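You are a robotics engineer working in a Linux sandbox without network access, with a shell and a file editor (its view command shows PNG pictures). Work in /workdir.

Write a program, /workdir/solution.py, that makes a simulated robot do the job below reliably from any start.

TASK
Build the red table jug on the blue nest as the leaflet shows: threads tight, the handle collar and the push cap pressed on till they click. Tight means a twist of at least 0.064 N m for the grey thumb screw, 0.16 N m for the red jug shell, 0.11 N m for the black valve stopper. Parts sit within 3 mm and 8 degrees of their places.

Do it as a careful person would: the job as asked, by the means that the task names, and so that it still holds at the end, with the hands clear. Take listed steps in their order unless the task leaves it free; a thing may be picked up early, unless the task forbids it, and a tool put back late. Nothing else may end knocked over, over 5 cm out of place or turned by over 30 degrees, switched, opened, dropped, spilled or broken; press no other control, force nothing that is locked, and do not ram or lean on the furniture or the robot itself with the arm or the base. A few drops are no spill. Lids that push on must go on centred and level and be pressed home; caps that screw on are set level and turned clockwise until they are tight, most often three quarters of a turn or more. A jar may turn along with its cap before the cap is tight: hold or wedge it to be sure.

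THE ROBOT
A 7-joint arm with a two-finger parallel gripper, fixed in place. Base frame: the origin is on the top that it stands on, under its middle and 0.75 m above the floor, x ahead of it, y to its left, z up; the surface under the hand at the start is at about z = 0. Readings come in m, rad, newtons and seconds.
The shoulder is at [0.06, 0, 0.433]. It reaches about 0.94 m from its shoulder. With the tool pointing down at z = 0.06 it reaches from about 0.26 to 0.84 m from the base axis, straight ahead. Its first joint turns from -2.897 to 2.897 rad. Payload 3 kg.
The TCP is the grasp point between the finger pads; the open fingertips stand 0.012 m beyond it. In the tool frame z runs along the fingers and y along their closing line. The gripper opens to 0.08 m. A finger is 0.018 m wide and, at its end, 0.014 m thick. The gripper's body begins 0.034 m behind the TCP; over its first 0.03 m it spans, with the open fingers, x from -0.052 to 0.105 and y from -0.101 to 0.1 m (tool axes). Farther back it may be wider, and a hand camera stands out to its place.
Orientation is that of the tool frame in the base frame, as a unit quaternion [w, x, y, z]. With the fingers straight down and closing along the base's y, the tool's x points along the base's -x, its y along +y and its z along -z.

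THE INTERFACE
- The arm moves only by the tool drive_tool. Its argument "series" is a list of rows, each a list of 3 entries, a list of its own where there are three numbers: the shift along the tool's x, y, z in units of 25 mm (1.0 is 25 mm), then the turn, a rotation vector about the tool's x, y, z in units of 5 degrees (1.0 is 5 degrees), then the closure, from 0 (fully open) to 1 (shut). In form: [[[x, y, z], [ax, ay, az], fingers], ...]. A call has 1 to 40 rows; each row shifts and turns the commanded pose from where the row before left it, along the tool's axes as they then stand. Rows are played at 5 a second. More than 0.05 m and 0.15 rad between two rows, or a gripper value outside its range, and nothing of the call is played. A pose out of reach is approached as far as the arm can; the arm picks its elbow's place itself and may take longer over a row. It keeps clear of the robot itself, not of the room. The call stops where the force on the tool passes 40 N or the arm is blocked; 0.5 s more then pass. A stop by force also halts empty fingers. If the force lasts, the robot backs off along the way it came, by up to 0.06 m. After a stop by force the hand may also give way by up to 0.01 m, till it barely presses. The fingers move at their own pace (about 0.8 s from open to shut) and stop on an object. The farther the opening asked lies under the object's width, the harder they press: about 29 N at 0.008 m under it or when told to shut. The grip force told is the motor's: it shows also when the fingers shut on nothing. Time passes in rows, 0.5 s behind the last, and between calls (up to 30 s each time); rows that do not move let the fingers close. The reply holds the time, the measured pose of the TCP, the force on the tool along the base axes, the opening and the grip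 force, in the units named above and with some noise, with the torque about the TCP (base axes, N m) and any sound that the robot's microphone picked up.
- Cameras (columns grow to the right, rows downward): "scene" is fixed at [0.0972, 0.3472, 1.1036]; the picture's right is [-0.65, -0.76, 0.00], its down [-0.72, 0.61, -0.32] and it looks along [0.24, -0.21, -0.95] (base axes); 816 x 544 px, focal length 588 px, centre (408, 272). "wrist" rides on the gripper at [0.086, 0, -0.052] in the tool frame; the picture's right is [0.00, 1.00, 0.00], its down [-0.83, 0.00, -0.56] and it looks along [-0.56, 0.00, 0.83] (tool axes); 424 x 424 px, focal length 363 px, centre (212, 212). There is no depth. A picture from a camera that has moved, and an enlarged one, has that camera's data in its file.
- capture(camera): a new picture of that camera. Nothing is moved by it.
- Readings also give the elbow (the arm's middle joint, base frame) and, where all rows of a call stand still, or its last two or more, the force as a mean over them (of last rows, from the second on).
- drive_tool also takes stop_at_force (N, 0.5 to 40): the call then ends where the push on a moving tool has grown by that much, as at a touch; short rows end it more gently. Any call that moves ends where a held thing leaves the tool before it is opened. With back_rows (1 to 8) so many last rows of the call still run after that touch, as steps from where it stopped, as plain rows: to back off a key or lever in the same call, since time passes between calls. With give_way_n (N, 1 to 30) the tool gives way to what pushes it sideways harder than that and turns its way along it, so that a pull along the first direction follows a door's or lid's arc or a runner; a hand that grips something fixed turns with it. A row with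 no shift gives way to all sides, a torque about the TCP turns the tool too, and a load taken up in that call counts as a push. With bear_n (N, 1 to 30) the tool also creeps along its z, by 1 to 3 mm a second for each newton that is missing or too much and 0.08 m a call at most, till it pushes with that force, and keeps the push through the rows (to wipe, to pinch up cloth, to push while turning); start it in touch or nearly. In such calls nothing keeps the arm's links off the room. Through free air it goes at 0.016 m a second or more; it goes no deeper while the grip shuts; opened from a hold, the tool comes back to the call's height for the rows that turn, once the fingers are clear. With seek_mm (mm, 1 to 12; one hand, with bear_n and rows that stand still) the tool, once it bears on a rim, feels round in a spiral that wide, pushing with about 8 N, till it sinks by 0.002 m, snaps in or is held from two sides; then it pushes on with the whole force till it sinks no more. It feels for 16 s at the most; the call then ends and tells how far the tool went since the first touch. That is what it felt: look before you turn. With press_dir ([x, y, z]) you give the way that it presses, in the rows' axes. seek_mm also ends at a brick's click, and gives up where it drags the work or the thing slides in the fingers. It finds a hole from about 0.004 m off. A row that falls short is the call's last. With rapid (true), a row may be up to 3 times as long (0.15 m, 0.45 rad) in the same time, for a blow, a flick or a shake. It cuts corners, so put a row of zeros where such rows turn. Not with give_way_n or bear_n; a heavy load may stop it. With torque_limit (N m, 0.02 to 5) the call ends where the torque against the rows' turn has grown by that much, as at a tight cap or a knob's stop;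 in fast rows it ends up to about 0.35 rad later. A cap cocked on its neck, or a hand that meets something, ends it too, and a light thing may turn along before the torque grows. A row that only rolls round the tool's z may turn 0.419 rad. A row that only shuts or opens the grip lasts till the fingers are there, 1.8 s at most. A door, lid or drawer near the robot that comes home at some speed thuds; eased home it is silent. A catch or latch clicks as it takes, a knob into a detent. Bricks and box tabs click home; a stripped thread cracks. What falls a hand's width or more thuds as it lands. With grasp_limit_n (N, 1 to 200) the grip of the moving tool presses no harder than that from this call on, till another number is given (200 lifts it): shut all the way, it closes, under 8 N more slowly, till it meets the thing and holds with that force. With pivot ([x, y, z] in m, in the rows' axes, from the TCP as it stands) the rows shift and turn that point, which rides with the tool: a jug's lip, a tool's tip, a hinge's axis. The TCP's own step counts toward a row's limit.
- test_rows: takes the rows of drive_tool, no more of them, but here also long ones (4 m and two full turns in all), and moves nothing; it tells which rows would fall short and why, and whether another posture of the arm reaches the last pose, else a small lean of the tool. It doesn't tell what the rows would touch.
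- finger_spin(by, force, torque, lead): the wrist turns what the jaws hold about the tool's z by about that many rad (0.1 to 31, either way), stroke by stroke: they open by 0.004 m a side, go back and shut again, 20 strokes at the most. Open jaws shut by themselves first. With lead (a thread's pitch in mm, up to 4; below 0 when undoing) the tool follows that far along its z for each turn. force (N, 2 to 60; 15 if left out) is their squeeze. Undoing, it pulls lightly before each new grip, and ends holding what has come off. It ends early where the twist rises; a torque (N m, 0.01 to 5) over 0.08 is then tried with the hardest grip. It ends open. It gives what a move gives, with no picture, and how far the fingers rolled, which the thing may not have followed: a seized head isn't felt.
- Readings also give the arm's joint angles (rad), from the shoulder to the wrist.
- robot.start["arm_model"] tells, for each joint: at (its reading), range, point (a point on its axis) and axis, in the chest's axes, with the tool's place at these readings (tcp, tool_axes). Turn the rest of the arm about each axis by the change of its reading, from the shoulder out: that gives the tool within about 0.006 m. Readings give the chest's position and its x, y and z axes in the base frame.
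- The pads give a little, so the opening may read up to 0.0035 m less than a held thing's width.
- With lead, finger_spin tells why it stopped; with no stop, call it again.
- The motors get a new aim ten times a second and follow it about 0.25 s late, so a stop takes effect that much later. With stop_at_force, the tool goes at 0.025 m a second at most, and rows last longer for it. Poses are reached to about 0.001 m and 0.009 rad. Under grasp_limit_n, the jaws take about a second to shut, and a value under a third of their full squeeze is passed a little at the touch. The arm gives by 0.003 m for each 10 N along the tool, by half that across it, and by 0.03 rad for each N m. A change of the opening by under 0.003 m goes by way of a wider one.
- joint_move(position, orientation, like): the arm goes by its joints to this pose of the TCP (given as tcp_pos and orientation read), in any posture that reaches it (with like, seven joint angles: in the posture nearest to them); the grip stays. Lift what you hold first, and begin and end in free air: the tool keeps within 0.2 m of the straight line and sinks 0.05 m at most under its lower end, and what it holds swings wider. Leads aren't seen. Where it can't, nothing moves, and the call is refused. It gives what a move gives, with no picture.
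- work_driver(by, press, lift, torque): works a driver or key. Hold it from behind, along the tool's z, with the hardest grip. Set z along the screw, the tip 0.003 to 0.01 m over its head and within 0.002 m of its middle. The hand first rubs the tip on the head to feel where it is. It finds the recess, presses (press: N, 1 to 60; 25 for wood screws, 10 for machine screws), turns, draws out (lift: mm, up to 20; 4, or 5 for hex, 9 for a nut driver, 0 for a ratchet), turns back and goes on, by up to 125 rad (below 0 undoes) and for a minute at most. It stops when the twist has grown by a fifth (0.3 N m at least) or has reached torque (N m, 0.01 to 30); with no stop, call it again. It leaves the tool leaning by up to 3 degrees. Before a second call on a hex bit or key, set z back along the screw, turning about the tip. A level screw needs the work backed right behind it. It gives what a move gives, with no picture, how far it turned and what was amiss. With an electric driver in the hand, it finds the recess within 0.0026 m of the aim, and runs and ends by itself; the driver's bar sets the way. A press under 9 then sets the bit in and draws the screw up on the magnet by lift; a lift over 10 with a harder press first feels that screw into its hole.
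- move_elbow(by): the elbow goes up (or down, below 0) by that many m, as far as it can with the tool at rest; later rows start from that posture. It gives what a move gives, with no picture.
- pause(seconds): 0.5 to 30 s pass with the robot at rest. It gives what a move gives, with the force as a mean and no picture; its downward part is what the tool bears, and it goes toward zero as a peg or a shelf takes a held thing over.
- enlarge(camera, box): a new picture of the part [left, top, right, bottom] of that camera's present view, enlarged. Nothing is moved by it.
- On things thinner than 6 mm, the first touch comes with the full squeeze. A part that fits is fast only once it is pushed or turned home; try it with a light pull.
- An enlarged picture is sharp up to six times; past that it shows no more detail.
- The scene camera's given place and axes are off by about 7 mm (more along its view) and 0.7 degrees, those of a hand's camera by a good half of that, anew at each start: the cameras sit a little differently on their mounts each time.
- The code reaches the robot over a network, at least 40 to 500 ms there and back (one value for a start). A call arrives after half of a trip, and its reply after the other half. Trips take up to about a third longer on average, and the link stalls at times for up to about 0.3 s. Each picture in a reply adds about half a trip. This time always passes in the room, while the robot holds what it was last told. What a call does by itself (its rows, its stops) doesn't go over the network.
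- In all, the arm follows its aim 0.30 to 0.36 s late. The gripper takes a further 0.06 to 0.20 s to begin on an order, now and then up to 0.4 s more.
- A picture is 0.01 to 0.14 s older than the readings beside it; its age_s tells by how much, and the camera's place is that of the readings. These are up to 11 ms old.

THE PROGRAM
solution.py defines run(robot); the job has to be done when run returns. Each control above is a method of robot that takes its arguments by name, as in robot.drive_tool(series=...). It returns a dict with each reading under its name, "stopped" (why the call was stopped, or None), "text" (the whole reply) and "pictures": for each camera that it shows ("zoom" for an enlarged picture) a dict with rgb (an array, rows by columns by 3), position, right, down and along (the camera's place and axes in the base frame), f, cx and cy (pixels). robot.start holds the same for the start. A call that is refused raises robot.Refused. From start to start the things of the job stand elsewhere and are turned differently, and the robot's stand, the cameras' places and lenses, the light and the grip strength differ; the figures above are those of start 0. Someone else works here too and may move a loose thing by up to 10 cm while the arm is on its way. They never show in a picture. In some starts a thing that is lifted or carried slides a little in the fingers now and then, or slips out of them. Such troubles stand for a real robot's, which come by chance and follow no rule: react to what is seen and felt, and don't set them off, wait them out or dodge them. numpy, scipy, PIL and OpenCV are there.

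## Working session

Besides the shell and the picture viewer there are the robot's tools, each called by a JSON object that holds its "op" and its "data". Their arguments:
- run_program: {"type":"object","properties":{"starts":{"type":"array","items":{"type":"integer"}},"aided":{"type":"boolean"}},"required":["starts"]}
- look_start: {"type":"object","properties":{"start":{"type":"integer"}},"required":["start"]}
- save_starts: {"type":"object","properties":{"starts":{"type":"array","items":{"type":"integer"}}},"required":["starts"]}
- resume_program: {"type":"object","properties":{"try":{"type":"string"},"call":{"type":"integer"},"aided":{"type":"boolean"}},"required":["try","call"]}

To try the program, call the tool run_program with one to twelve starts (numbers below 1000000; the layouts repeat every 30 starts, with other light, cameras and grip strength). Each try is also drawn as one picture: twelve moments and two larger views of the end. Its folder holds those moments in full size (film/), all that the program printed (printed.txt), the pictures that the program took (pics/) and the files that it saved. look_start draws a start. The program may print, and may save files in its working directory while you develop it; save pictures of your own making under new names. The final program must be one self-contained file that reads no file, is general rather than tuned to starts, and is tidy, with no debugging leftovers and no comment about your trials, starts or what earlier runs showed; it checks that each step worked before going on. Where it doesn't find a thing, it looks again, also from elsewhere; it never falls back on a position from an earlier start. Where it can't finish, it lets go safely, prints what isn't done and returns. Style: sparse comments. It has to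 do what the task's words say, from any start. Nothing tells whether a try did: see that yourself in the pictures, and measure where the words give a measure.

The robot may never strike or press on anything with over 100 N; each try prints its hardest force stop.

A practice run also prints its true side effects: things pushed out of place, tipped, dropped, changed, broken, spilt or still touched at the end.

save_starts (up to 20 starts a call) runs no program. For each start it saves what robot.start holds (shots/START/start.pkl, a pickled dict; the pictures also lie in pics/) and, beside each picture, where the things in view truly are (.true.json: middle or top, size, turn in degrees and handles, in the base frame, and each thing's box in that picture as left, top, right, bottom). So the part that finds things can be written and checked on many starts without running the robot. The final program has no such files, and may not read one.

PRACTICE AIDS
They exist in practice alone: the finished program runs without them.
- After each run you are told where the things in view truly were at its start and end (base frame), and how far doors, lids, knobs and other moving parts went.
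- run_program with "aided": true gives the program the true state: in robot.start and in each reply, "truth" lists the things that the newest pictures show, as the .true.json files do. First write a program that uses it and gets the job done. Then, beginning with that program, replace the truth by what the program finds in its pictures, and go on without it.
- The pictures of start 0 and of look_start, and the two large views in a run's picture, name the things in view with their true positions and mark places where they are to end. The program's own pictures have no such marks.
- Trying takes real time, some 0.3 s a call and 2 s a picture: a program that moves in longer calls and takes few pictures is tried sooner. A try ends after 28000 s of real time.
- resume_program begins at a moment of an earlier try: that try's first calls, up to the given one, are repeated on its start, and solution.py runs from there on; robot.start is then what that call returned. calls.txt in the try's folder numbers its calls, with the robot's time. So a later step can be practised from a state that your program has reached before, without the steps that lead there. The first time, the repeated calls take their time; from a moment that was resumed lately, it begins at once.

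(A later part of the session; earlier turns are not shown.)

```bash
cd /workdir && cat src/e_plan.py src/f_eyes.py
```

```text
# ---------------------------------------------------------------- room and paths

def crust(low, high, spacing=15):
    """Points on the faces of a box."""
    axes = [np.linspace(a, b, int(np.ceil((b - a) / spacing)) + 1) for a, b in zip(low, high)]
    points = np.stack(np.meshgrid(*axes), -1).reshape(-1, 3)
    return points[((points == low) | (points == high)).any(1)] * MM


PALM = np.vstack([crust((-22, -103, -50), (22, 103, -37), 11), crust((-22, -103, -115), (22, 103, -60), 22),
                  crust((-53, -17, -88), (-29, 17, -48)),
                  crust((76, -14, -88), (111, 14, -52)), crust((28, -10, -108), (90, 10, -88)),
                  crust((-45, -45, -160), (45, 45, -115), 30), crust((-20, -92, -160), (20, -45, -120), 25)])
FINGER = np.vstack([crust((-9, 0, -9), (9, 14.5, 12), 7), crust((-10, 2, -22), (10, 20, -14), 10),
                    crust((-10, 2, -37), (10, 26, -30), 12)])
FAR = 40 * MM


def fingers(width):
    one = FINGER + [0, width / 2, 0]
    return np.vstack([one, one * [1, -1, 1]])


def hand(width):
    return np.vstack([fingers(width), PALM])


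def spread(poses, points):
    """The points as each of the poses places them."""
    return np.array([pose @ points for pose in poses])


class Room:
    """Where things are, as far as known."""

    def __init__(self):
        self.things = {"stand": (STAND, Pose()), "pole": (POLE, Pose()), "column": (COLUMN, Pose())}
        self.floor = 0.0

    def pose(self, name):
        return self.things[name][1]

    def near(self, point, *skip):
        """The things that may hide something at this point."""
        return [(shape, pose) for thing, (shape, pose) in self.things.items()
                if isinstance(thing, Thing) and thing not in skip and np.linalg.norm(pose @ shape.middle - point) < shape.span + 0.1]

    def in_jug(self, part):
        return part in self.things and np.linalg.norm((self.pose(part).p - self.pose("nest").p)[:2]) < 12 * MM

    def put(self, thing, pose):
        self.things[thing] = thing.shape, pose

    def distance(self, points, skip=(), far=FAR):
        nearest = np.full(points.shape[:-1], far)
        for name, (shape, pose) in self.things.items():
            if name not in skip:
                local = (points - pose.p) @ pose.R
                close = ((local > shape.low - far) & (local < shape.high + far)).all(-1)
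                if close.any():
                    nearest[close] = np.minimum(nearest[close], shape.distance(local[close]))
        return nearest

    def clearance(self, points, skip=()):
        return np.minimum(self.distance(points, skip), points[..., 2] - self.floor).min(-1)


class Mover:
    """Moves the hand, with what it holds, through the room."""

    def __init__(self, arm, room):
        self.arm, self.room, self.kinematics = arm, room, arm.kinematics
        self.load = np.zeros((0, 3))

    def outline(self):
        return np.vstack([hand(self.arm.width), self.load])

    def forearm_clearance(self, joints):
        elbow, wrist, _, flange = self.kinematics.forward(joints)[1][3:]
        points = np.vstack([np.linspace(elbow, wrist, 7), flange])
        return min(self.room.distance(points, ("column",), 0.12).min(), points[:, 2].min()) - 0.075

    def posture(self, goal):
        joints = self.kinematics.solve(goal, self.arm.joints, 0.02)
        return joints if joints is not None and self.forearm_clearance(joints) > 0 else None

    def onward(self, goal, joints):
        """Joint angles for the goal in the same kind of posture as those given, or None."""
        found = self.kinematics.solve(goal, joints, 3)
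        return found if found is not None and np.abs(found - joints).max() < 1.3 else None

    def above(self, pose, joints, height):
        """The pose lifted to a height, drawn in or out as far as the arm needs, and its joint angles."""
        if height <= pose.p[2]:
            return pose, joints
        outward = spoke(heading(pose.p - self.kinematics.shoulder))
        for shift in (0, -0.02, 0.04, -0.05, 0.08, -0.1, -0.16):
            lifted = pose.raised(height - pose.p[2]).shifted(shift * outward)
            found = self.onward(lifted, joints)
            if found is not None:
                return lifted, found
        return None

    def sweep(self, start, goal):
        """Poses and joint angles on the way by the joints."""
        joints = np.linspace(start, goal, int((np.abs(goal - start) * [1, 1, 1, 1, 0.5, 0.5, 0.3]).max() / 0.03) + 2)
        return [self.kinematics.forward(q)[0] for q in joints], joints

    def route(self, goal, joints, margin):
        """The ends of the swing that leads to the goal, no higher than it need be."""
        start, outline = self.arm.pose, self.outline()
        ends = self.room.clearance(spread([start, goal], outline)).min()
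        best = -0.6 * margin, None
        for height in np.r_[0, np.arange(min(start.p[2], goal.p[2]) + 0.025, 0.62, 0.03)]:
            first, last = self.above(start, self.arm.joints, height), self.above(goal, joints, height)
            if first is None or last is None:
                continue
            poses, angles = self.sweep(first[1], last[1])
            slack = self.room.clearance(spread(poses, outline)).min() - margin
            if slack > best[0]:
                straight = spread(line(start, first[0]) + line(last[0], goal), outline)
                slack = min(slack, *(self.forearm_clearance(q) for q in angles[::3]),
                            self.room.clearance(straight).min() - min(ends - 1.5 * MM, 5 * MM))
            if slack > best[0] + MM:
                best = slack, (first, last)
            if slack >= 0:
                break
        if best[1] is None:
            raise NoWay("no free way")
        return best[1]

    def swing(self, goal, joints):
        """Goes by the joints, in pieces that each stay near their chord."""
        poses, angles = self.sweep(self.arm.joints, joints)
        points, first = np.array([pose.p for pose in poses]), 0
        poses[-1] = goal
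        while first < len(poses) - 1:
            last = len(poses) - 1
            while last > first + 1:
                piece = points[first:last + 1]
                stray = np.linalg.norm(piece - np.linspace(piece[0], piece[-1], len(piece)), axis=1).max()
                if stray < 0.14 and piece[:, 2].min() > min(piece[0, 2], piece[-1, 2]) - 0.03:
                    break
                last = (first + 2 * last) // 3
            try:
                self.arm.jump(poses[last], angles[last])
            except self.arm.robot.Refused as refusal:
                raise NoWay(str(refusal)) from None
            self.check()
            first = last

    def check(self):
        if self.arm.reply["stopped"]:
            raise Trouble("stopped on the way: " + self.arm.reply["stopped"])

    def slide(self, goal, step=0.04):
        if max(self.arm.pose.gap(goal)) > MM:
            self.arm.glide(goal, step=step)
            self.check()

    def rise(self, height):
        lifted = self.above(self.arm.pose, self.arm.joints, height)
        self.slide(lifted[0] if lifted else self.arm.pose.raised(height - self.arm.pose.p[2]))

    def travel(self, goal, joints=None, margin=16 * MM):
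        joints = self.posture(goal) if joints is None else joints
        if joints is None:
            raise NoWay("out of reach")
        first, last = self.route(goal, joints, margin)
        self.slide(first[0])
        self.swing(*last)
        self.slide(goal)
        if self.arm.pose.gap(goal)[0] > 8 * MM:
            raise NoWay("the arm fell short")


def line(start, goal):
    return [start.toward(goal, share) for share in np.linspace(0, 1, int(start.gap(goal)[0] / 0.012) + 2)]
# ---------------------------------------------------------------- looking

def grid(centre, half, cell, height):
    steps = np.arange(-round(half / cell), round(half / cell) + 1) * cell
    x, y = np.meshgrid(centre[0] + steps, centre[1] + steps, indexing="ij")
    return np.stack([x, y, np.full_like(x, height)], -1)


def disc(outer, cell, inner=-1.0):
    radii = np.linalg.norm(grid((0, 0), outer, cell, 0), axis=-1)
    kernel = ((radii <= outer) & (radii > inner)).astype(np.float32)
    return kernel / kernel.sum()


def smeared(image, kernel):
    return cv2.filter2D(image.astype(np.float32), -1, kernel, borderType=cv2.BORDER_CONSTANT)


def peak(scores):
    return np.unravel_index(np.argmax(scores), scores.shape)


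class Eyes:
    def __init__(self, mover):
        self.mover, self.arm, self.robot = mover, mover.arm, mover.arm.robot
        self.lens = View(self.robot.start["pictures"]["wrist"])
        self.correction, self.tint = Pose(), None

    def scene(self):
        return View(self.robot.capture(camera="scene")["pictures"]["scene"])

    def shoot(self, point=None, size=None):
        """A picture from the hand, enlarged to a field of this size round the point."""
        camera, limit = self.arm.pose @ MOUNT @ self.correction, self.lens.size.min()
        half = np.inf if size is None else self.lens.focal * size / 2 / np.linalg.norm(point - camera.p)
        if half < 0.45 * limit:
            middle = np.clip(self.lens.project(point, camera), half, limit - half)
            picture = self.robot.enlarge(camera="wrist", box=np.r_[middle - half, middle + half].tolist())["pictures"]["zoom"]
        else:
            picture = self.robot.capture(camera="wrist")["pictures"]["wrist"]
        view = View(picture, self.correction, self.arm.width)
        view.hand = self.arm.pose.shifted(self.arm.bias)
        if self.tint is not None:
            view.balance[:2] = self.tint
        return view

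    def orbit(self, point, distance, sides, size=None, skip=()):
        """Pictures of the point from these sides, counted from the way that the arm reaches out."""
        views = []
        for i, side in enumerate(sides[::1 if self.arm.joints[6] > -0.8 else -1]):
            if self.aim(point, distance, heading(point) + side, 0.35 * (i % 2), 0.8, skip):
                views.append(self.shoot(point, size))
        return views

    def aim(self, point, distance, yaw=None, lean=0.0, stray=np.pi, skip=()):
        """Moves the camera to see the point, from as near the given side and slant as is free."""
        mover, present = self.mover, heading(-self.arm.pose.R[:, 0])
        wishes = [(abs(swing) * (0.3 if yaw is None else 1) + 2 * abs(slant - lean) + 5 * extra, swing, slant, extra)
                  for swing in np.arange(-7, 9) * TAU / 16 if abs(swing) <= stray
                  for slant in lean + np.array([0, -0.2, 0.2, -0.4, 0.4, -0.6]) if -0.45 < slant < 0.65
                  for extra in (0, 0.06, 0.14)]
        outline = mover.outline()
        for _, swing, slant, extra in sorted(wishes):
            axes = pointing((present if yaw is None else yaw) + swing, slant)
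            pose = Pose(point - axes @ (MOUNT @ [0, 0, distance + extra]), axes)
            sight = np.linspace(pose @ MOUNT.p, point + 0.03 * unit(pose @ MOUNT.p - point), 40)
            if mover.room.clearance(pose @ outline) > 20 * MM and mover.room.distance(sight, skip).min() > 0:
                try:
                    mover.travel(pose)
                    return True
                except NoWay as trouble:
                    log('aim', trouble)  #D
                    continue
        return False


# ---------------------------------------------------------------- the nest and the camera's mount

def spot_nest(views):
    """The likeliest place of the nest, and how much of it looks blue."""
    cell = 5 * MM
    points = grid((0.3, 0), 0.7, cell, 12 * MM)
    points[np.linalg.norm(points, axis=-1) > 0.8] = 0
    blue = np.max([view.plan("blue", points)[0] for view in views], 0)
    scores = smeared(blue, disc(0.065, cell)) - smeared(blue, disc(0.14, cell, 0.1))
    return points[peak(scores)] * [1, 1, 0], scores.max()


def match_nest(views, near):
    """The nest's pose in each view, at the heading that suits them all, and how well it matches."""
    points, field = grid(near, 0.135, 1.5 * MM, 14 * MM), grid((0, 0), 0.09, 1.5 * MM, 16.3 * MM)
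    plans = [view.plan("blue", points)[0].astype(np.float32) for view in views]
    found = []
    for yaw in np.radians(np.arange(0, 90, 2)):
        local = field @ yawed(yaw)
        square = np.abs(local[..., :2]).max(-1)
        others = (np.linalg.norm(local[..., None, :] - BOLTS, axis=-1).min(-1) < 4.5 * MM, square < 10 * MM,
                  np.abs(square - 0.074) < 7 * MM)
        plate = (square < 63 * MM) & ~others[0] & ~others[1]
        pattern = plate / plate.sum() - sum(weight * area / area.sum() for weight, area in zip((0.25, 0.25, 0.5), others))
        tables = [cv2.matchTemplate(plan, pattern.astype(np.float32), cv2.TM_CCORR) for plan in plans]
        found.append([(Pose(points[60:, 60:][peak(table)] * [1, 1, 0], yawed(yaw)), table.max()) for table in tables])
    return max(found, key=lambda matches: sum(score for _, score in matches))


def calibrate(views, nest, correction, matches=()):
    """Finds the nest's pose and the camera's true seat on the hand together."""
    def place(values, view):
        return (Pose(nest.p + values[:3], nest.R @ yawed(values[3])),
                view.given @ correction @ Pose(values[4:7], turn(values[7:])))

    def misses(values):
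        rows = [values / prior]
        for view, match in matches:
            pose, camera = place(values, view)
            match = match @ Pose(R=yawed(np.pi / 2 * np.round(heading(match.R.T @ nest.R[:, 0]) / (np.pi / 2))))
            rows.append((view.project(pose @ BOLTS, camera) - view.project(match @ BOLTS)).ravel())
        return np.concatenate(rows)

    prior = np.array([0.01, 0.01, 0.1 * MM, 0.03] + [0.005] * 3 + [0.01] * 3)
    rough = optimize.least_squares(misses, np.zeros(10), loss="soft_l1", x_scale=prior).x
    values, score = fit(views, NEST, lambda v, view: place(rough + v, view), prior, 3 * MM, rounds=3)
    pose, camera = place(rough + values, views[0])
    return Pose(pose.p * [1, 1, 0], pose.R), views[0].given.inverse() @ camera, score


def reading_bias(views):
    """How far the arm's readings lie beside the places that its camera is told."""
    gaps = np.concatenate([view.hand.p - view.given @ MOUNT.inverse().p for view in views])
    terms = np.vstack([np.c_[np.eye(3)[:, :2], view.hand.R] for view in views])
    return np.r_[optimize.least_squares(lambda x: (terms @ x - gaps / MM), np.zeros(5), loss="soft_l1", f_scale=0.2).x[:2] * MM, 0]
```

```bash
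cd /workdir && cat src/g_find.py src/h_survey.py
```

```text
# ---------------------------------------------------------------- finding things

class Patch:
    """One colour's fit round a point of a view, scaled to cells of a given size."""

    def __init__(self, view, thing, point, half, cell):
        self.view, self.shape, self.glossy = view, thing.shape, thing.colour == "steel"
        self.origin, self.scale, self.count = view.project(point), view.grain(point) / cell, int(half / cell)
        pixels = self.origin + grid((0, 0), self.count, 1, 0)[..., 1::-1] / self.scale
        self.fit = view.colour(thing.colour, pixels).astype(np.float32)
        self.clear = cv2.blur(view.shows(pixels).astype(np.float32), (int(1.3 * self.shape.span / cell),) * 2)

    def cells(self, points):
        return (self.view.project(points) - self.origin) * self.scale + self.count

    def stamp(self, pose):
        """Weights that are positive on the shape's picture and negative round it."""
        points, normals = self.shape.surface
        cells = self.cells(pose @ points) - self.cells(pose @ self.shape.core)
        half = int(np.abs(cells).max()) + 6
        columns, rows = np.rint(cells + half).astype(int).T
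        whole, body = np.zeros((2, 2 * half + 1, 2 * half + 1), np.uint8)
        whole[rows, columns] = 1
        shown = slice(None)
        if self.glossy:
            sight, normals = unit(self.view.camera.p - pose.p), normals @ pose.R.T
            shown = (normals @ sight > 0) & (2 * (normals @ sight) * normals[:, 2] > sight[2])
        body[rows[shown], columns[shown]] = 1
        whole, body = (cv2.morphologyEx(mask, cv2.MORPH_CLOSE, np.ones((3, 3))) for mask in (whole, body))
        halo = cv2.dilate(whole, np.ones((9, 9))) - cv2.dilate(whole, np.ones((2, 2)))
        return (body / max(body.sum(), 1) - halo / halo.sum()).astype(np.float32)

    def likeness(self, pose, shifts):
        """How well the shape matches at each shift from the pose; NaN where it is out of view."""
        cells = self.cells(pose @ self.shape.core + shifts)[None]
        scores = cv2.filter2D(self.fit, -1, self.stamp(pose), borderType=cv2.BORDER_CONSTANT)
        return np.where(sample(self.clear, cells)[0] > 0.85, sample(scores, cells)[0], np.nan)


def consensus(scores):
    """The mean over the views that see a place, without the worst of them, which may be blocked."""
    ranked, count = -np.sort(-scores, 0), np.isfinite(scores).sum(0)
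    used = np.minimum(count, np.maximum(np.ceil(0.7 * count), 2))
    taken = np.arange(len(scores)).reshape(-1, *[1] * count.ndim) < used
    return np.where(taken, ranked, 0).sum(0) / (used + 0.4)


def showing(views, point, most=7):
    """The views that show the point best."""
    views = [view for view in views if view.shows(view.project(point))]
    return sorted(views, key=lambda view: view.grain(point) * (1 + np.abs(view.project(point) / view.size - 0.5).max()))[:most]


def blobs(views, thing, places, upright):
    """The places of a grid that show most of the thing's colour, the best first."""
    cell, points = np.linalg.norm(places[1, 0] - places[0, 0]), thing.shape.surface[0]
    if upright:
        height, radii = thing.mark, np.linalg.norm(points[np.abs(points[:, 2] - thing.mark) < 3 * MM, :2], axis=1)
        inner, outer = radii.min() * (thing in (RING, GASKET)) - cell / 2, radii.max()
    else:
        inner, outer = -1, thing.shape.high[1]
        height = min(outer, thing.shape.high[2] / 2 + 0.01)
    plans = [view.plan(thing.colour, places + UP * height) for view in views]
    plan = consensus(np.array([np.where(seen, fit, np.nan) for fit, seen in plans], np.float32))
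    scores = smeared(plan, disc(outer, cell, inner)) - 0.7 * smeared(plan, disc(outer + 0.016, cell, outer + 0.005))
    tops = (scores == ndimage.maximum_filter(scores, int(2 * min(outer, 0.03) / cell) + 3)) & (scores > 0.04)
    return places[tops][np.argsort(-scores[tops])]


@dataclass
class Find:
    score: float
    pose: Pose


def best(finds):
    return max(finds, key=lambda find: find.score, default=Find(0.0, None))


def leading(finds, count, apart=0.0):
    """The best finds, each turned against those before it by at least an angle."""
    kept = []
    for find in sorted(finds, key=lambda find: -find.score):
        if len(kept) < count and all(find.pose.gap(other.pose)[1] >= apart for other in kept):
            kept.append(find)
    return kept


class Search:
    """Matches a thing's outline to the views round a point."""

    def __init__(self, views, thing, point, half):
        self.shape, self.point, self.half = thing.shape, point, half
        self.cell = max(self.shape.span / 26, 1.4 * MM)
        reach = np.linalg.norm(self.shape.skin - self.shape.core, axis=1).max()
        self.patches = [Patch(view, thing, point, 1.2 * (half + reach) + 0.015, self.cell) for view in showing(views, point)]

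    def match(self, pose, half, lifts=(0,)):
        if not self.patches:
            return Find(0.0, pose)
        shifts = np.vstack([grid((0, 0), half, self.cell, lift).reshape(-1, 3) for lift in lifts])
        scores = consensus(np.array([patch.likeness(pose, shifts) for patch in self.patches]))
        return Find(scores.max(), pose.shifted(shifts[scores.argmax()]))

    def lying(self, axes, lifts=(0,)):
        return self.match(self.shape.resting(axes, self.point), self.half, lifts)

    def climb(self, find, *steps):
        """Turns and shifts the match as long as that betters it."""
        for step in steps:
            for _ in range(5):
                core = find.pose @ self.shape.core
                poses = [Pose(core, turn(step * axis) @ find.pose.R) @ Pose(-self.shape.core) for axis in np.r_[np.eye(3), -np.eye(3)]]
                poses = [pose.raised(max(-(pose @ self.shape.skin)[:, 2].min(), 0)) for pose in poses]
                found = best(self.match(pose, 3 * self.cell, np.arange(-1, 3) * self.cell) for pose in poses)
                if found.score <= find.score:
                    break
                find = found
        return find

    def any_way(self, rests):
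        """The best matches for lying in one of these ways at any heading, also on top of something."""
        finds = [self.lying(yawed(yaw) @ axes, (0, 0.006, 0.012, 0.02)) for axes in rests
                 for yaw in ([0] if self.shape.round and abs(axes[2, 2]) > 0.99 else np.arange(20) * TAU / 20)]
        finds = leading(finds, 4, 0.6)
        return finds if self.shape.round else leading([self.climb(find, 0.2, 0.1) for find in finds], 2, 0.3)


def confirm(views, thing, find, play, room):
    """Fits a find's edges, and adds the share of them that is seen to its score."""
    views, pose = showing(views, find.pose @ thing.shape.core, 5), find.pose
    if not views:
        return Find(0.0, pose)
    for _ in range(1 + (play[3] > 0)):
        pose, score = refit(views, thing.shape, pose, play, screens=room.near(pose.p, thing))
    return Find(find.score + score, pose)
# ---------------------------------------------------------------- the bench

class Ground:
    """Where the views show the bare mat, on a plan round the nest."""

    def __init__(self, views, frame, cell, room):
        self.frame, self.cell, self.points = frame, cell, grid((0, 0), 0.81, cell, 0)
        self.mat, self.count, total = np.zeros((3, *self.points.shape[:2]), np.float32)
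        for view in views:
            covered = np.zeros_like(view.clear)
            for name, (shape, pose) in room.things.items():
                if isinstance(name, Thing) or name in ("stand", "nest", "leaflet"):
                    cv2.fillConvexPoly(covered, cv2.convexHull(np.rint(view.project(pose @ shape.skin)).astype(np.int32)), 1)
            pixels = view.project(frame @ self.points)
            seen = view.shows(pixels) & (sample(cv2.dilate(covered, np.ones((9, 9))), pixels) == 0)
            fit = view.colour("mat", pixels) * seen
            self.mat, self.count, total = np.maximum(self.mat, fit), self.count + seen, total + fit
        self.share = total / np.maximum(self.count, 1)

    def leaflet(self):
        """The pose of the middle of the leaflet's front edge, and how well its outline matches."""
        taken, field = np.where(self.count > 0, 1 - self.mat, 0.5), grid((0, 0), 0.26, self.cell, 0)
        finds = []
        for yaw in (np.arange(4)[:, None] * TAU / 4 + np.radians(np.arange(-6, 7, 1.5))).ravel():
            x, y, _ = np.moveaxis(field @ yawed(yaw), -1, 0)
            inside, around = (np.abs(x) < 0.21) & (y > 0) & (y < 0.12), (np.abs(x) < 0.24) & (y > -0.03) & (y < 0.06)
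            around &= ~inside
            scores = smeared(taken, (inside / inside.sum() - around / around.sum()).astype(np.float32))
            x, y, _ = np.moveaxis(self.points @ yawed(yaw), -1, 0)
            scores[(y < 0.1) | (y > 0.45) | (np.abs(x) > 0.3)] = 0
            finds.append(Find(scores.max(), self.frame @ Pose(self.points[peak(scores)], yawed(yaw))))
        return best(finds)

    def squares(self, half):
        """The places that look most like a square plate of this size."""
        reach = np.abs(grid((0, 0), half + 0.015, self.cell, 0)).max(-1)
        inside, around = reach < half, reach > half + self.cell
        taken = np.where(self.count > 0, 1 - self.mat, 0.4)
        scores = smeared(taken, (inside / inside.sum() - around / around.sum()).astype(np.float32))
        tops = (scores == ndimage.maximum_filter(scores, len(reach))) & (scores > 0.3)
        return leading([Find(score, self.frame @ Pose(point)) for score, point in zip(scores[tops], self.points[tops])], 4)

    def edge(self, axis, side):
        """Where the mat ends to one side of the nest, or else as far as it was seen."""
        places = side * np.moveaxis(self.points[..., axis], axis, 0)[::side, 0]
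        seen = np.moveaxis((self.count > 0) & (np.abs(self.points[..., 1 - axis]) < 0.56), axis, 0)[::side]
        share = np.moveaxis(self.share, axis, 0)[::side]
        span = round(0.018 / self.cell)
        both = seen[:-span] & seen[span:]
        drops = ((share[:-span] - share[span:]) * both).sum(1) / np.maximum(both.sum(1), 0.15 / self.cell)
        drops = ndimage.uniform_filter1d(drops, span) * (places[:-span] > 0.28)
        if drops.max() > 0.2:
            return side * (places[drops.argmax()] + span * self.cell / 2)
        return side * places[(share * seen).sum(1) > 0.05 / self.cell].max()


class Survey:
    """Finds the nest, the bench's furniture and the parts."""
    SURE = 0.93
    STANDING, ASKEW = np.array([4 * MM, 4 * MM, 0.5 * MM, 0, 0, 0]), np.array([3 * MM] * 3 + [0.07] * 3)

    def __init__(self, eyes):
        self.eyes, self.mover, self.arm, self.room = eyes, eyes.mover, eyes.arm, eyes.mover.room
        self.views = []
        self.nest = self.low = self.high = None

    def look_round(self):
        eyes, room = self.eyes, self.room
        self.find_nest()
        self.calibrate(0.46, np.linspace(-1.8, 3.4, 7))
        self.map_bench()
        self.views += self.sweep(0)
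        self.map_bench()
        room.floor = 0.15
        self.calibrate(0.25, (-1.2, 0.9, 3.0))
        self.map_bench()
        self.find_standing()
        self.find_post()
        for part in STEPS:
            if part not in room.things and part is not COLLAR:
                self.hunt(part, self.views, self.places(), True)
        self.find_collar()
        self.map_clutter()
        room.floor = 0.0

    def find_nest(self):
        """Finds the nest from high above, where nothing stands in the way."""
        arm, eyes = self.arm, self.eyes
        views = [View(arm.robot.start["pictures"][camera]) for camera in ("scene", "wrist")]
        self.room.things["camera"] = Shape(Block((-60, -60, -60), (60, 60, 60), 30)), views[0].camera
        self.mover.rise(0.34)
        self.room.floor = 0.28
        for bearing in (None, 0.0, 0.9, -0.9, 1.7, -1.7):
            if bearing is not None:
                self.mover.travel(Pose(0.38 * spoke(np.array(bearing)) + 0.4 * UP, pointing(bearing, 0.2)))
                views = views[-4:] + [eyes.shoot(), eyes.scene()]
            near, score = spot_nest(views)
            if score > (0.8 if bearing is None else 0.55) and eyes.aim(near, 0.44, heading(near), 0.2):
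                (self.nest, score), = match_nest([eyes.shoot()], near)
                log('nest', self.nest.p, score)  #D
                if score > 0.45:
                    return
        raise Trouble("the nest wasn't found")

    def calibrate(self, distance, sides):
        eyes = self.eyes
        for shift in (0, 0.4, -0.3):
            self.views += eyes.orbit(self.nest.p + 0.012 * UP, distance, np.array(sides) + shift, skip=("nest",))
            eyes.tint = np.median([view.balance[:2] for view in self.views], 0)
            for view in self.views:
                view.balance[:2] = eyes.tint
            views = [view for view in self.views if view.shows(view.project(self.nest @ BOLTS)).all()]
            matches = [(view, pose) for view, (pose, score) in zip(views, match_nest(views, self.nest.p)) if score > 0.4]
            if len(matches) < 3:
                continue
            yaw = heading(self.nest.R[:, 0])
            nest = Pose(self.nest.p, yawed(yaw + wrap(heading(matches[0][1].R[:, 0]) - yaw, TAU / 4)))
            nest, correction, score = calibrate(views, nest, eyes.correction, matches)
            log('cal', len(views), len(matches), nest.p / MM, np.degrees(heading(nest.R[:, 0])), correction.p / MM, np.degrees(turn_of(correction.R)), score, reading_bias(self.views) / MM)  #D
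            if score > 0.45:
                self.nest, eyes.correction, self.arm.bias = nest, correction, reading_bias(self.views)
                self.arm.note(self.arm.reply)
                for view in self.views:
                    view.camera = view.given @ correction
                return
        raise Trouble("the nest couldn't be measured")

    def map_bench(self):
        """The leaflet stands at the back; that tells the nest's right and left, and where to expect walls."""
        things = self.room.things
        things.pop("leaflet", None)
        leaflet = Ground(self.views, self.nest, 6 * MM, self.room).leaflet()
        if leaflet.score < 0.4:
            raise Trouble("the leaflet wasn't found")
        quarters = np.round(heading(self.nest.R.T @ leaflet.pose.R[:, 0]) / (TAU / 4))
        self.nest = self.nest @ Pose(R=yawed(quarters * TAU / 4))
        things["nest"], things["leaflet"] = (NEST, self.nest), (LEAFLET, leaflet.pose)
        ground = Ground(self.views, self.nest, 4.5 * MM, self.room)
        self.low, self.high = (np.array([ground.edge(axis, side) for axis in (0, 1)]) for side in (-1, 1))
        left, back = self.low[0] / MM + 5, self.high[1] / MM - 5
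        things["walls"] = Shape(Block((-1500, back, 0), (1500, 1500, 1500)), Block((-1500, -1500, 0), (left, 1500, 1500))), self.nest
        log('bench', np.degrees(heading(self.nest.R[:, 0])), leaflet.score, self.nest.inverse() @ leaflet.pose.p / MM, self.low / MM, self.high / MM)  #D

    def sweep(self, phase):
        """Pictures of the whole bench."""
        views = []
        for i, y in enumerate((0.22, 0.02, -0.18)):
            for j, x in enumerate(np.linspace(-0.42, 0.42, 5)[::(-1) ** i]):
                point = self.nest @ [x, y, 0.03]
                if np.linalg.norm(point) > 0.17 and self.eyes.aim(point, 0.45, heading(point) + 0.5 * (-1) ** (i + j + phase) + phase, 0.3):
                    views.append(self.eyes.shoot())
        return views

    def places(self, near=None, half=0.0):
        if near is not None:
            return grid(near, half, 3 * MM, 0)
        x, y = np.meshgrid(*[np.arange(max(a, -0.7), min(b, 0.7), 4 * MM) for a, b in zip(self.low, self.high)], indexing="ij")
        return self.nest @ np.stack([x, y, np.zeros_like(x)], -1)

    def vacant(self, thing, pose):
        """Whether no other known thing stands there."""
        return (all(np.linalg.norm((pose @ thing.shape.core - place @ shape.core)[:2]) > 0.9 * shape.solids[0].radius
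                    for shape, place in self.room.near(pose.p * [1, 1, 0], thing, COLLAR))
                and self.room.distance(pose @ thing.shape.skin, (thing, "clutter", "tall", "nest")).min() > -6 * MM)

    def standing(self, thing, views, places):
        """Likely places where the thing stands upright, the best first."""
        shape, axes = thing.shape, self.nest.R
        spots = [spot for spot in blobs(views, thing, places, True) if self.room.distance(spot[None] + 0.02 * UP, ("clutter", "tall")) > 0]
        finds = [Search(views, thing, spot + shape.core[2] * UP, 0.015).lying(axes) for spot in spots[:9]]
        finds = leading([find for find in finds if find.score > 0.25 and self.vacant(thing, find.pose)], 3)
        return leading([confirm(views, thing, find, self.STANDING, self.room) for find in finds], 3)

    def fallen(self, part, views, places, count, rests=None):
        """Likely poses of the part lying in any way, the best first."""
        spots = [spot for spot in blobs(views, part, places, False) if self.room.distance(spot[None] + 0.02 * UP, ("clutter", "tall")) > 0
                 and self.vacant(part, Pose(spot + 0.5 * UP - part.shape.core))]
        finds = []
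        for spot in spots[:count]:
            search = Search(views, part, spot + min(part.shape.high[1], part.top / 2) * UP, min(0.5 * part.shape.span, 0.03) + 0.006)
            finds += search.any_way(part.shape.rests if rests is None else rests)
        return leading([confirm(views, part, find, self.ASKEW, self.room) for find in leading(finds, 4)], 3)

    def find_standing(self):
        finds = [(find, part) for part in STEPS if part is not COLLAR for find in self.standing(part, self.views, self.places())]
        for find, part in sorted(finds, key=lambda pair: -pair[0].score):
            if find.score > self.SURE and part not in self.room.things and self.vacant(part, find.pose):
                self.accept(part, find)

    def find_post(self):
        squares = Ground(self.views, self.nest, 3 * MM, self.room).squares(POST.shape.high[0])
        self.accept(POST, best(confirm(self.views, POST, find, self.STANDING, self.room) for find in squares))

    def find_collar(self):
        if POST in self.room.things:
            hung = self.room.pose(POST).raised(POST.shape.high[2] - COLLAR.shape.solids[0].section[4, 1])
            search = Search(self.views, COLLAR, hung.p, 0.02)
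            find = best(search.match(pose, 3 * MM) for pose in turned(hung, 48))
            log('hung', find.score)  #D
            if find.score > 0.3 and self.accept(COLLAR, confirm(self.close_views(COLLAR, find.pose), COLLAR, find, self.ASKEW, self.room)):
                return
        self.hunt(COLLAR, self.views, self.places(), False)

    def accept(self, thing, find):
        log('accept', thing.name, find.score, find.pose and find.pose.p / MM, find.pose and find.pose.R[2])  #D
        if find.score > self.SURE:
            self.room.put(thing, find.pose)
        return find.score > self.SURE

    def close_views(self, thing, pose):
        return self.eyes.orbit(pose @ thing.shape.core, 0.3, (-1.3, 0.1, 1.5, 2.9), max(0.11, 3.4 * thing.shape.span), (thing, "clutter"))

    def hunt(self, thing, views, places, upright):
        """Goes to look closely at the likeliest places that the views show; tells whether the thing was found."""
        finds = self.standing(thing, views, places) if upright else self.fallen(thing, views, places, 3)
        tried = []
        for find in finds:
            middle = find.pose @ thing.shape.core
            log('hunt', thing.name, upright, find.score, middle / MM)  #D
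            if any(np.linalg.norm(middle - other) < thing.shape.span / 2 for other in tried):
                continue
            tried.append(middle)
            close, around = self.close_views(thing, find.pose), self.places(middle, thing.shape.span + 0.02)
            if not close:
                continue
            found = best(self.standing(thing, close, around) if upright else self.fallen(thing, close, around, 1))
            if found.score < self.SURE + 0.1 and not upright:
                sides = [0.0] if thing.shape.round else np.arange(8) * TAU / 8
                leaning = [turn([0, tilt, 0]) @ yawed(side) for tilt in (0.65, 1.3, 1.9, 2.5) for side in sides]
                found = best([found, *self.fallen(thing, close, around, 1, leaning)])
            if self.accept(thing, found):
                return True
        return False

    def relocate(self, part, near):
        """Finds a part that was moved or dropped near a point, or else anywhere on the bench."""
        self.room.things.pop(part, None)
        self.mover.rise(0.21)
        self.room.floor = 0.15
        try:
            for attempt in range(3):
                if attempt == 0 and near is not None:
                    views, places = self.eyes.orbit(near * [1, 1, 0], 0.4, (-1.0, 0.3, 1.6, 2.9), skip=list(self.room.things)), self.places(near, 0.2)
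                else:
                    views, places = self.sweep(attempt), self.places()
                if views and part is not COLLAR:
                    find = best(self.standing(part, views, places))
                    if find.score > self.SURE and self.hunt(part, views, self.places(find.pose.p, part.shape.span + 0.02), False):
                        return
                if views and self.hunt(part, views, places, False):
                    return
        finally:
            self.room.floor = 0.0
        raise Lost(f"the {part.name} wasn't found")

    def map_clutter(self):
        """Whatever else covers the mat: small things count as low, large ones as tall."""
        cell = 3 * MM
        ground = Ground(self.views, self.nest, cell, self.room)
        within = ((ground.points[..., :2] > self.low + 0.012) & (ground.points[..., :2] < self.high + [1, -0.012])).all(-1)
        taken = ndimage.binary_opening((ground.count > 0) & (ground.mat < 0.4) & within, np.ones((3, 3)))
        tall = cv2.morphologyEx(taken.astype(np.uint8), cv2.MORPH_OPEN, np.uint8(disc(0.045, cell) > 0)) > 0
        for name, cells, height in (("clutter", taken & (ground.count > 1), 0.024), ("tall", tall, 0.27)):
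            if cells.any():
                self.room.things[name] = Shape(Heap(cells, cell, height)), self.nest
        self.ground = ground  #D
```

```bash
cd /workdir && cat src/i_grasp.py src/j_hands.py
```

```text
# ---------------------------------------------------------------- choosing a hold

@dataclass
class Hold:
    """The tool's pose in a part's frame, the spot that is pinched, its width and the room left beside it."""
    tool: Pose
    spot: np.ndarray
    width: float
    gap: float = 6 * MM

    @property
    def opening(self):
        return min(self.width + 2 * self.gap, 0.08)


@cache
def pinch_table(part):
    """Every way to pinch the part: tool axes, TCP, spot, width and cost."""
    turns = np.array([pointing(yaw, lean) for yaw in np.arange(36) * TAU / 36 for lean in np.arange(-16, 16) * TAU / 32])
    rows = []
    for frame, width, depth, cost in part.pinches:
        for aside, beyond, extra in ((0, depth, 0), (5 * MM, 9 * MM, 0.25), (-5 * MM, 9 * MM, 0.25), (0, 8.9 * MM, 0.15)):
            axes = frame.R @ turns
            rows.append((axes, frame.p - axes @ [aside, 0, beyond], np.tile(frame.p, (len(turns), 1)),
                         np.full(len(turns), width), np.full(len(turns), cost + extra)))
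    return joined(rows)


def slant_of(axes):
    return np.arccos(np.clip(-axes[..., 2, 2], -1, 1))


def crowding(clearance):
    """The cost of passing things this closely."""
    return np.interp(clearance, np.array([1.5, 3, 6, 14]) * MM, (1.5, 0.7, 0.3, 0)) if clearance > 1.5 * MM else np.inf


class Planner:
    BACK = 50 * MM

    def __init__(self, mover):
        self.mover, self.room = mover, mover.room
        self.shunned = []
        self.extremes = hand(0.06)[spatial.ConvexHull(hand(0.06)).vertices]

    def picks(self, part, pose, end, steepest):
        """Holds that the hand can take, the best first, of those that leave it no more slanted than that at the end."""
        axes, points, spots, widths, costs = pinch_table(part)
        slants, last = slant_of(pose.R @ axes), slant_of(end.R @ axes)
        lowest = (pose @ points)[:, 2] + ((pose.R @ axes)[:, 2] @ self.extremes.T).min(1)
        costs = costs + 0.6 * slants + 0.8 * last + 1.5 * np.abs((pose.R @ axes)[:, 2, 1])
        for failed in self.shunned:
            costs += np.interp(((pose.R @ axes) * failed).sum((1, 2)), (2.3, 2.9), (0, 1.2))
        costs[(slants > 1.35) | (last > steepest) | (lowest < self.room.floor + MM)] = np.inf
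        waiting = []
        for i in np.argsort(costs)[:min(np.isfinite(costs).sum(), 2500)]:
            while waiting and waiting[0][0] <= costs[i]:
                yield heapq.heappop(waiting)[-1]
            tool = Pose(points[i], axes[i])
            for gap, extra in ((6 * MM, 0), (3 * MM, 0.35)):
                hold = Hold(tool, spots[i], widths[i], gap)
                way = spread([tool.backed(share * self.BACK) for share in (0, 0.3, 0.6, 1)], hand(hold.opening))
                if part.shape.distance(way[:3]).min() > 1.6 * MM:
                    cost = costs[i] + extra + crowding(self.room.distance(pose @ way, (part,)).min())
                    if cost < np.inf:
                        heapq.heappush(waiting, (cost, i, gap, hold))
        while waiting:
            yield heapq.heappop(waiting)[-1]

    def reach(self, tool):
        """Joint angles for the pose from which the hand advances to this one."""
        joints = self.mover.posture(tool)
        return None if joints is None else self.mover.onward(tool.backed(self.BACK), joints)

    def landing(self, part, hold, targets):
        """The best of the targets for a part held so, and the joint angles there; or None."""
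        opened, options = hand(hold.width + 7 * MM), []
        for i, target in enumerate(targets):
            tool = target @ hold.tool
            way = spread([tool.raised(2.5 * MM), tool.raised(20 * MM), tool.backed(15 * MM), tool.backed(40 * MM)], opened)
            clearance = self.room.clearance(way, (part,))
            cost = crowding(clearance[0]) + crowding(clearance[1:].min())
            joints = self.mover.posture(tool) if cost < np.inf else None
            if joints is not None:
                cost += self.mover.kinematics.strain(joints) + 0.02 * np.abs(joints - self.mover.arm.joints).sum()
                options.append((cost, i, target, joints))
        return min(options)[2:] if options else None

    def plan(self, part, pose, targets, steepest):
        """A hold that serves both to pick the part up and to set it down at one of the targets, or None."""
        tried = 0
        for hold in self.picks(part, pose, targets[0], steepest):
            if self.reach(pose @ hold.tool) is not None:
                if self.landing(part, hold, targets):
                    return hold
                tried += 1
                if tried > 80:
                    break
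        return None

    def arc(self, part, tool):
        """The widest clockwise stroke about the upright tool that is free: its first pose, the joints there, and its angle."""
        joints, step = self.mover.kinematics.solve(tool), 0.06
        if joints is None:
            raise NoWay(f"the {part.name} is out of reach")
        turns = np.arange(self.mover.kinematics.low[6] + 0.45, self.mover.kinematics.high[6] - 0.35, step) - joints[6]
        poses = [tool @ Pose(R=yawed(angle)) for angle in turns]
        outline = np.vstack([hand(part.width + 9 * MM), PALM + 7 * MM * UP])
        free = self.room.distance(spread(poses, outline), tuple(thing for thing in STEPS if self.room.in_jug(thing))).min(1) > 7 * MM
        runs = [range(len(turns))[run] for run, in ndimage.find_objects(ndimage.label(free)[0])]
        run = max(runs, key=len, default=range(0))
        if len(run) * step < 0.9:
            raise NoWay(f"no room to turn the {part.name}")
        angle = min((len(run) - 1) * step, 4.3)
        return poses[run[0]], joints + np.eye(7)[6] * turns[run[0]], angle
# ---------------------------------------------------------------- picking, placing, turning

class Hands:
    def __init__(self, eyes):
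        self.eyes, self.mover, self.arm, self.room = eyes, eyes.mover, eyes.arm, eyes.mover.room
        self.planner = Planner(self.mover)
        self.part = self.hold = None

    def pick(self, part, hold):
        """Looks twice on the way in, since the part may be moved meanwhile."""
        arm, mover, views = self.arm, self.mover, []
        pose = first = self.room.pose(part)
        joints = self.planner.reach(pose @ hold.tool)
        arm.open_to(hold.opening)
        mover.travel((pose @ hold.tool).backed(Planner.BACK), joints)
        loose = 0.003 if first.tilt < 0.02 else 0.03
        spin = 0.02 if part in (FOOT, COLLAR) or first.tilt > 0.02 else 0
        for play, back in ((4 * MM, 22 * MM), (1.5 * MM, 3 * MM)):
            views.append(self.eyes.shoot(pose @ part.shape.middle, max(3 * part.shape.span, 0.08)))
            pose, score = refit(views, part.shape, pose, [play, play, 0.7 * MM, loose, loose, spin], screens=self.room.near(pose.p, part))
            outline = 1.4 * Search(views[-1:], part, pose @ part.shape.core, 0).match(pose, 0).score
            log('sight', part.name, (pose.p - first.p) / MM, pose.p / MM, score, outline)  #D
            if score < 0.3 or np.linalg.norm(pose.p - first.p) > 6 * MM:
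                raise Gone(f"the {part.name} has moved")
            if arm.glide((pose @ hold.tool).backed(back), stop_at_force=7)["stopped"]:
                raise Gone(f"the fingers met something at the {part.name}")
        arm.settle(pose @ hold.tool)
        if arm.pose.gap(pose @ hold.tool)[0] > 2 * MM:
            raise NoWay(f"the hand can't get to the {part.name}")
        arm.grip()
        tool = pose.inverse() @ arm.pose
        tool.p += tool.R[:, 1] * (tool.R[:, 1] @ (hold.spot - tool.p))
        self.part, self.hold = part, replace(hold, tool=tool)
        del self.room.things[part]
        self.feel()
        mover.slide(arm.pose.raised(22 * MM), 0.012)
        self.review()

    @property
    def holding(self):
        return self.part is not None and -5 * MM < self.arm.width - self.hold.width < 2.5 * MM

    @property
    def carried(self):
        return self.arm.pose @ self.hold.tool.inverse()

    def feel(self):
        if not self.holding:
            raise Gone(f"the {self.part.name} isn't in the fingers")

    def review(self):
        """Looks how the part sits between the fingers, and takes note if it has slid."""
        self.feel()
        shape, pose, views = self.part.shape, self.carried, [self.eyes.shoot()]
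        frame = Pose(pose @ self.hold.spot, self.arm.pose.R)
        same, unmoved = refit(views, shape, pose, [0.6 * MM, 0.4 * MM, 0.6 * MM, 0.002, 0.005, 0.002], frame)
        found, score = refit(views, shape, pose, [5 * MM, 0.4 * MM, 7 * MM, 0.002, 0.2, 0.002], frame)
        change = frame.inverse() @ found @ pose.inverse() @ frame
        log('held', self.part.name, change.p / MM, np.degrees(turn_of(change.R)), score, unmoved, self.arm.width / MM, 'at', pose.p / MM)  #D
        if score > max(unmoved + 0.07, 0.4) and (np.linalg.norm(change.p) > 2 * MM or abs(turn_of(change.R)[1]) > 0.05):
            log('SLID')  #D
            self.hold.tool = found.inverse() @ self.arm.pose
        self.mover.load = self.hold.tool.inverse() @ shape.skin

    def bring(self, targets, height):
        """Carries the part to this height over the best of the targets, and returns that one."""
        landing = self.planner.landing(self.part, self.hold, targets)
        if landing is None:
            raise NoWay(f"no room to set the {self.part.name} down")
        target, joints = landing
        over = (target @ self.hold.tool).raised(height + 12 * MM)
        self.mover.travel(over, self.mover.onward(over, joints))
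        self.review()
        self.hover(target, height)
        return target

    def hover(self, target, height):
        self.arm.settle((target @ self.hold.tool).raised(height))
        self.feel()

    def lower(self, height, step=1.2 * MM, force=4):
        """Goes down till the part is at this height or touches something; tells whether it touched."""
        stopped = self.arm.glide(self.arm.pose.raised(height - self.carried.p[2]), step=step, stop_at_force=force)["stopped"]
        self.feel()
        return bool(stopped)

    def bear(self, force, rows=5):
        """Pushes down; tells whether that made a click."""
        reply = self.arm.drive([self.arm.row()] * rows, bear_n=force, press_dir=(-self.arm.pose.R[2]).tolist())
        log('bear', force, self.arm.pose.p / MM, self.arm.force, reply.get('heard'))  #D
        return any(sound in str(reply.get("heard")) for sound in ("snap", "click"))

    def release(self):
        arm, part = self.arm, self.part
        self.room.put(part, self.carried)
        arm.open_to(self.hold.width + 7 * MM)
        self.part, self.mover.load = None, np.zeros((0, 3))
        self.mover.slide(arm.pose.backed(35 * MM), 0.015)

    def let_go(self):
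        """Opens the fingers and draws back, whatever state they are in."""
        arm = self.arm
        if arm.closure == 1:
            arm.open_to(min(arm.width + 10 * MM, 0.08))
        self.part, self.mover.load = None, np.zeros((0, 3))
        back = arm.pose.backed(40 * MM)
        if self.room.clearance(back @ hand(arm.width)) >= min(self.room.clearance(arm.pose @ hand(arm.width)), 5 * MM):
            arm.glide(back, step=0.015)

    def press(self, part, force):
        """Presses on the part's top with the fingertips; tells whether it clicked."""
        top, arm = self.room.pose(part) @ (UP * part.top), self.arm
        tools = turned(Pose(top + 20 * MM * UP, pointing(heading(top))), 12)
        width = max(part.width - 20 * MM, 0)
        tool = max(tools, key=lambda tool: min(self.room.distance(tool.raised(-0.02) @ PALM).min(), 15 * MM))
        arm.open_to(width)
        self.mover.travel(tool.raised(15 * MM))
        arm.settle(tool)
        arm.glide(tool.raised(-25 * MM), step=1.5 * MM, stop_at_force=4)
        clicked = self.bear(force, 10)
        self.mover.slide(arm.pose.raised(30 * MM))
        return clicked

    def twist(self, readings):
        return np.mean([self.arm.rest()["torque"][2] for _ in range(readings)])

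    def screw(self, part):
        """Turns the part clockwise, stroke by stroke, till it is tight."""
        arm, (asked, aim, pitch) = self.arm, THREADS[part]
        pose, opening = self.room.pose(part), part.width + 9 * MM
        axis = pose @ (UP * part.spot) * [1, 1, 0]
        tool = Pose(axis + UP * (part.seat + part.spot + part.depth), pointing(heading(axis)))
        tool, joints, sweep = self.planner.arc(part, tool)
        proud = np.clip(pose.p[2] - part.seat, 0, PROUD[part])
        arm.open_to(opening)
        self.mover.travel(tool.raised(proud + 30 * MM), self.mover.onward(tool.raised(proud + 30 * MM), joints))
        total, snug, zero = 0.0, False, self.twist(4)
        while total < TAU * (PROUD[part] / pitch + 1.5):
            grip = tool.raised(max(proud - pitch * total / TAU, 0) + MM)
            if arm.glide(grip, stop_at_force=7)["stopped"]:
                raise Trouble(f"the fingers met something at the {part.name}")
            arm.settle(grip)
            arm.grip()
            if abs(arm.width - part.width) > 4 * MM:
                raise Gone(f"the {part.name} isn't in the fingers")
            if not snug:
                rows = [arm.row()] * 2 + [arm.row(spin=(0, 0, sweep / np.ceil(sweep / 0.14)))] * int(np.ceil(sweep / 0.14))
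                snug = bool(arm.drive(rows, bear_n=4, torque_limit=max(0.6 * aim, 0.09))["stopped"])
                log('stroke', total, self.stroke(tool), sweep, arm.pose.p / MM, arm.force, arm.reply['torque'], snug)  #D
            twists = []
            while snug and self.stroke(tool) < sweep:
                arm.drive([arm.row(spin=(0, 0, 0.045))])
                twists.append(self.twist(2) - zero)
                if twists[-1] > aim:
                    twists[-1] = (twists[-1] + self.twist(2) - zero) / 2
                if twists[-1] > aim or (len(twists) > 6 and min(twists[-7:]) > 1.25 * asked):
                    log('tight', total + self.stroke(tool), np.array(twists), zero)  #D
                    arm.open_to(opening)
                    self.mover.slide(arm.pose.raised(35 * MM), 0.015)
                    return
                snug = len(twists) < 16 or max(twists[-3:]) > 0.06
            if twists: log('steps', np.array(twists))  #D
            stroke = self.stroke(tool)
            total += stroke
            arm.open_to(opening)
            self.mover.slide(Pose(grip.p + 2 * MM * UP, arm.pose.R))
            count = int(np.ceil(abs(stroke) / 0.35))
            arm.drive([arm.row(spin=(0, 0, -stroke / count))] * count)
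            self.mover.check()
        raise Trouble(f"the {part.name} doesn't get tight")

    def stroke(self, tool):
        """How far the hand has turned clockwise from this pose."""
        return (heading(tool.R[:, 0]) - heading(self.arm.pose.R[:, 0]) + 1) % TAU - 1
```

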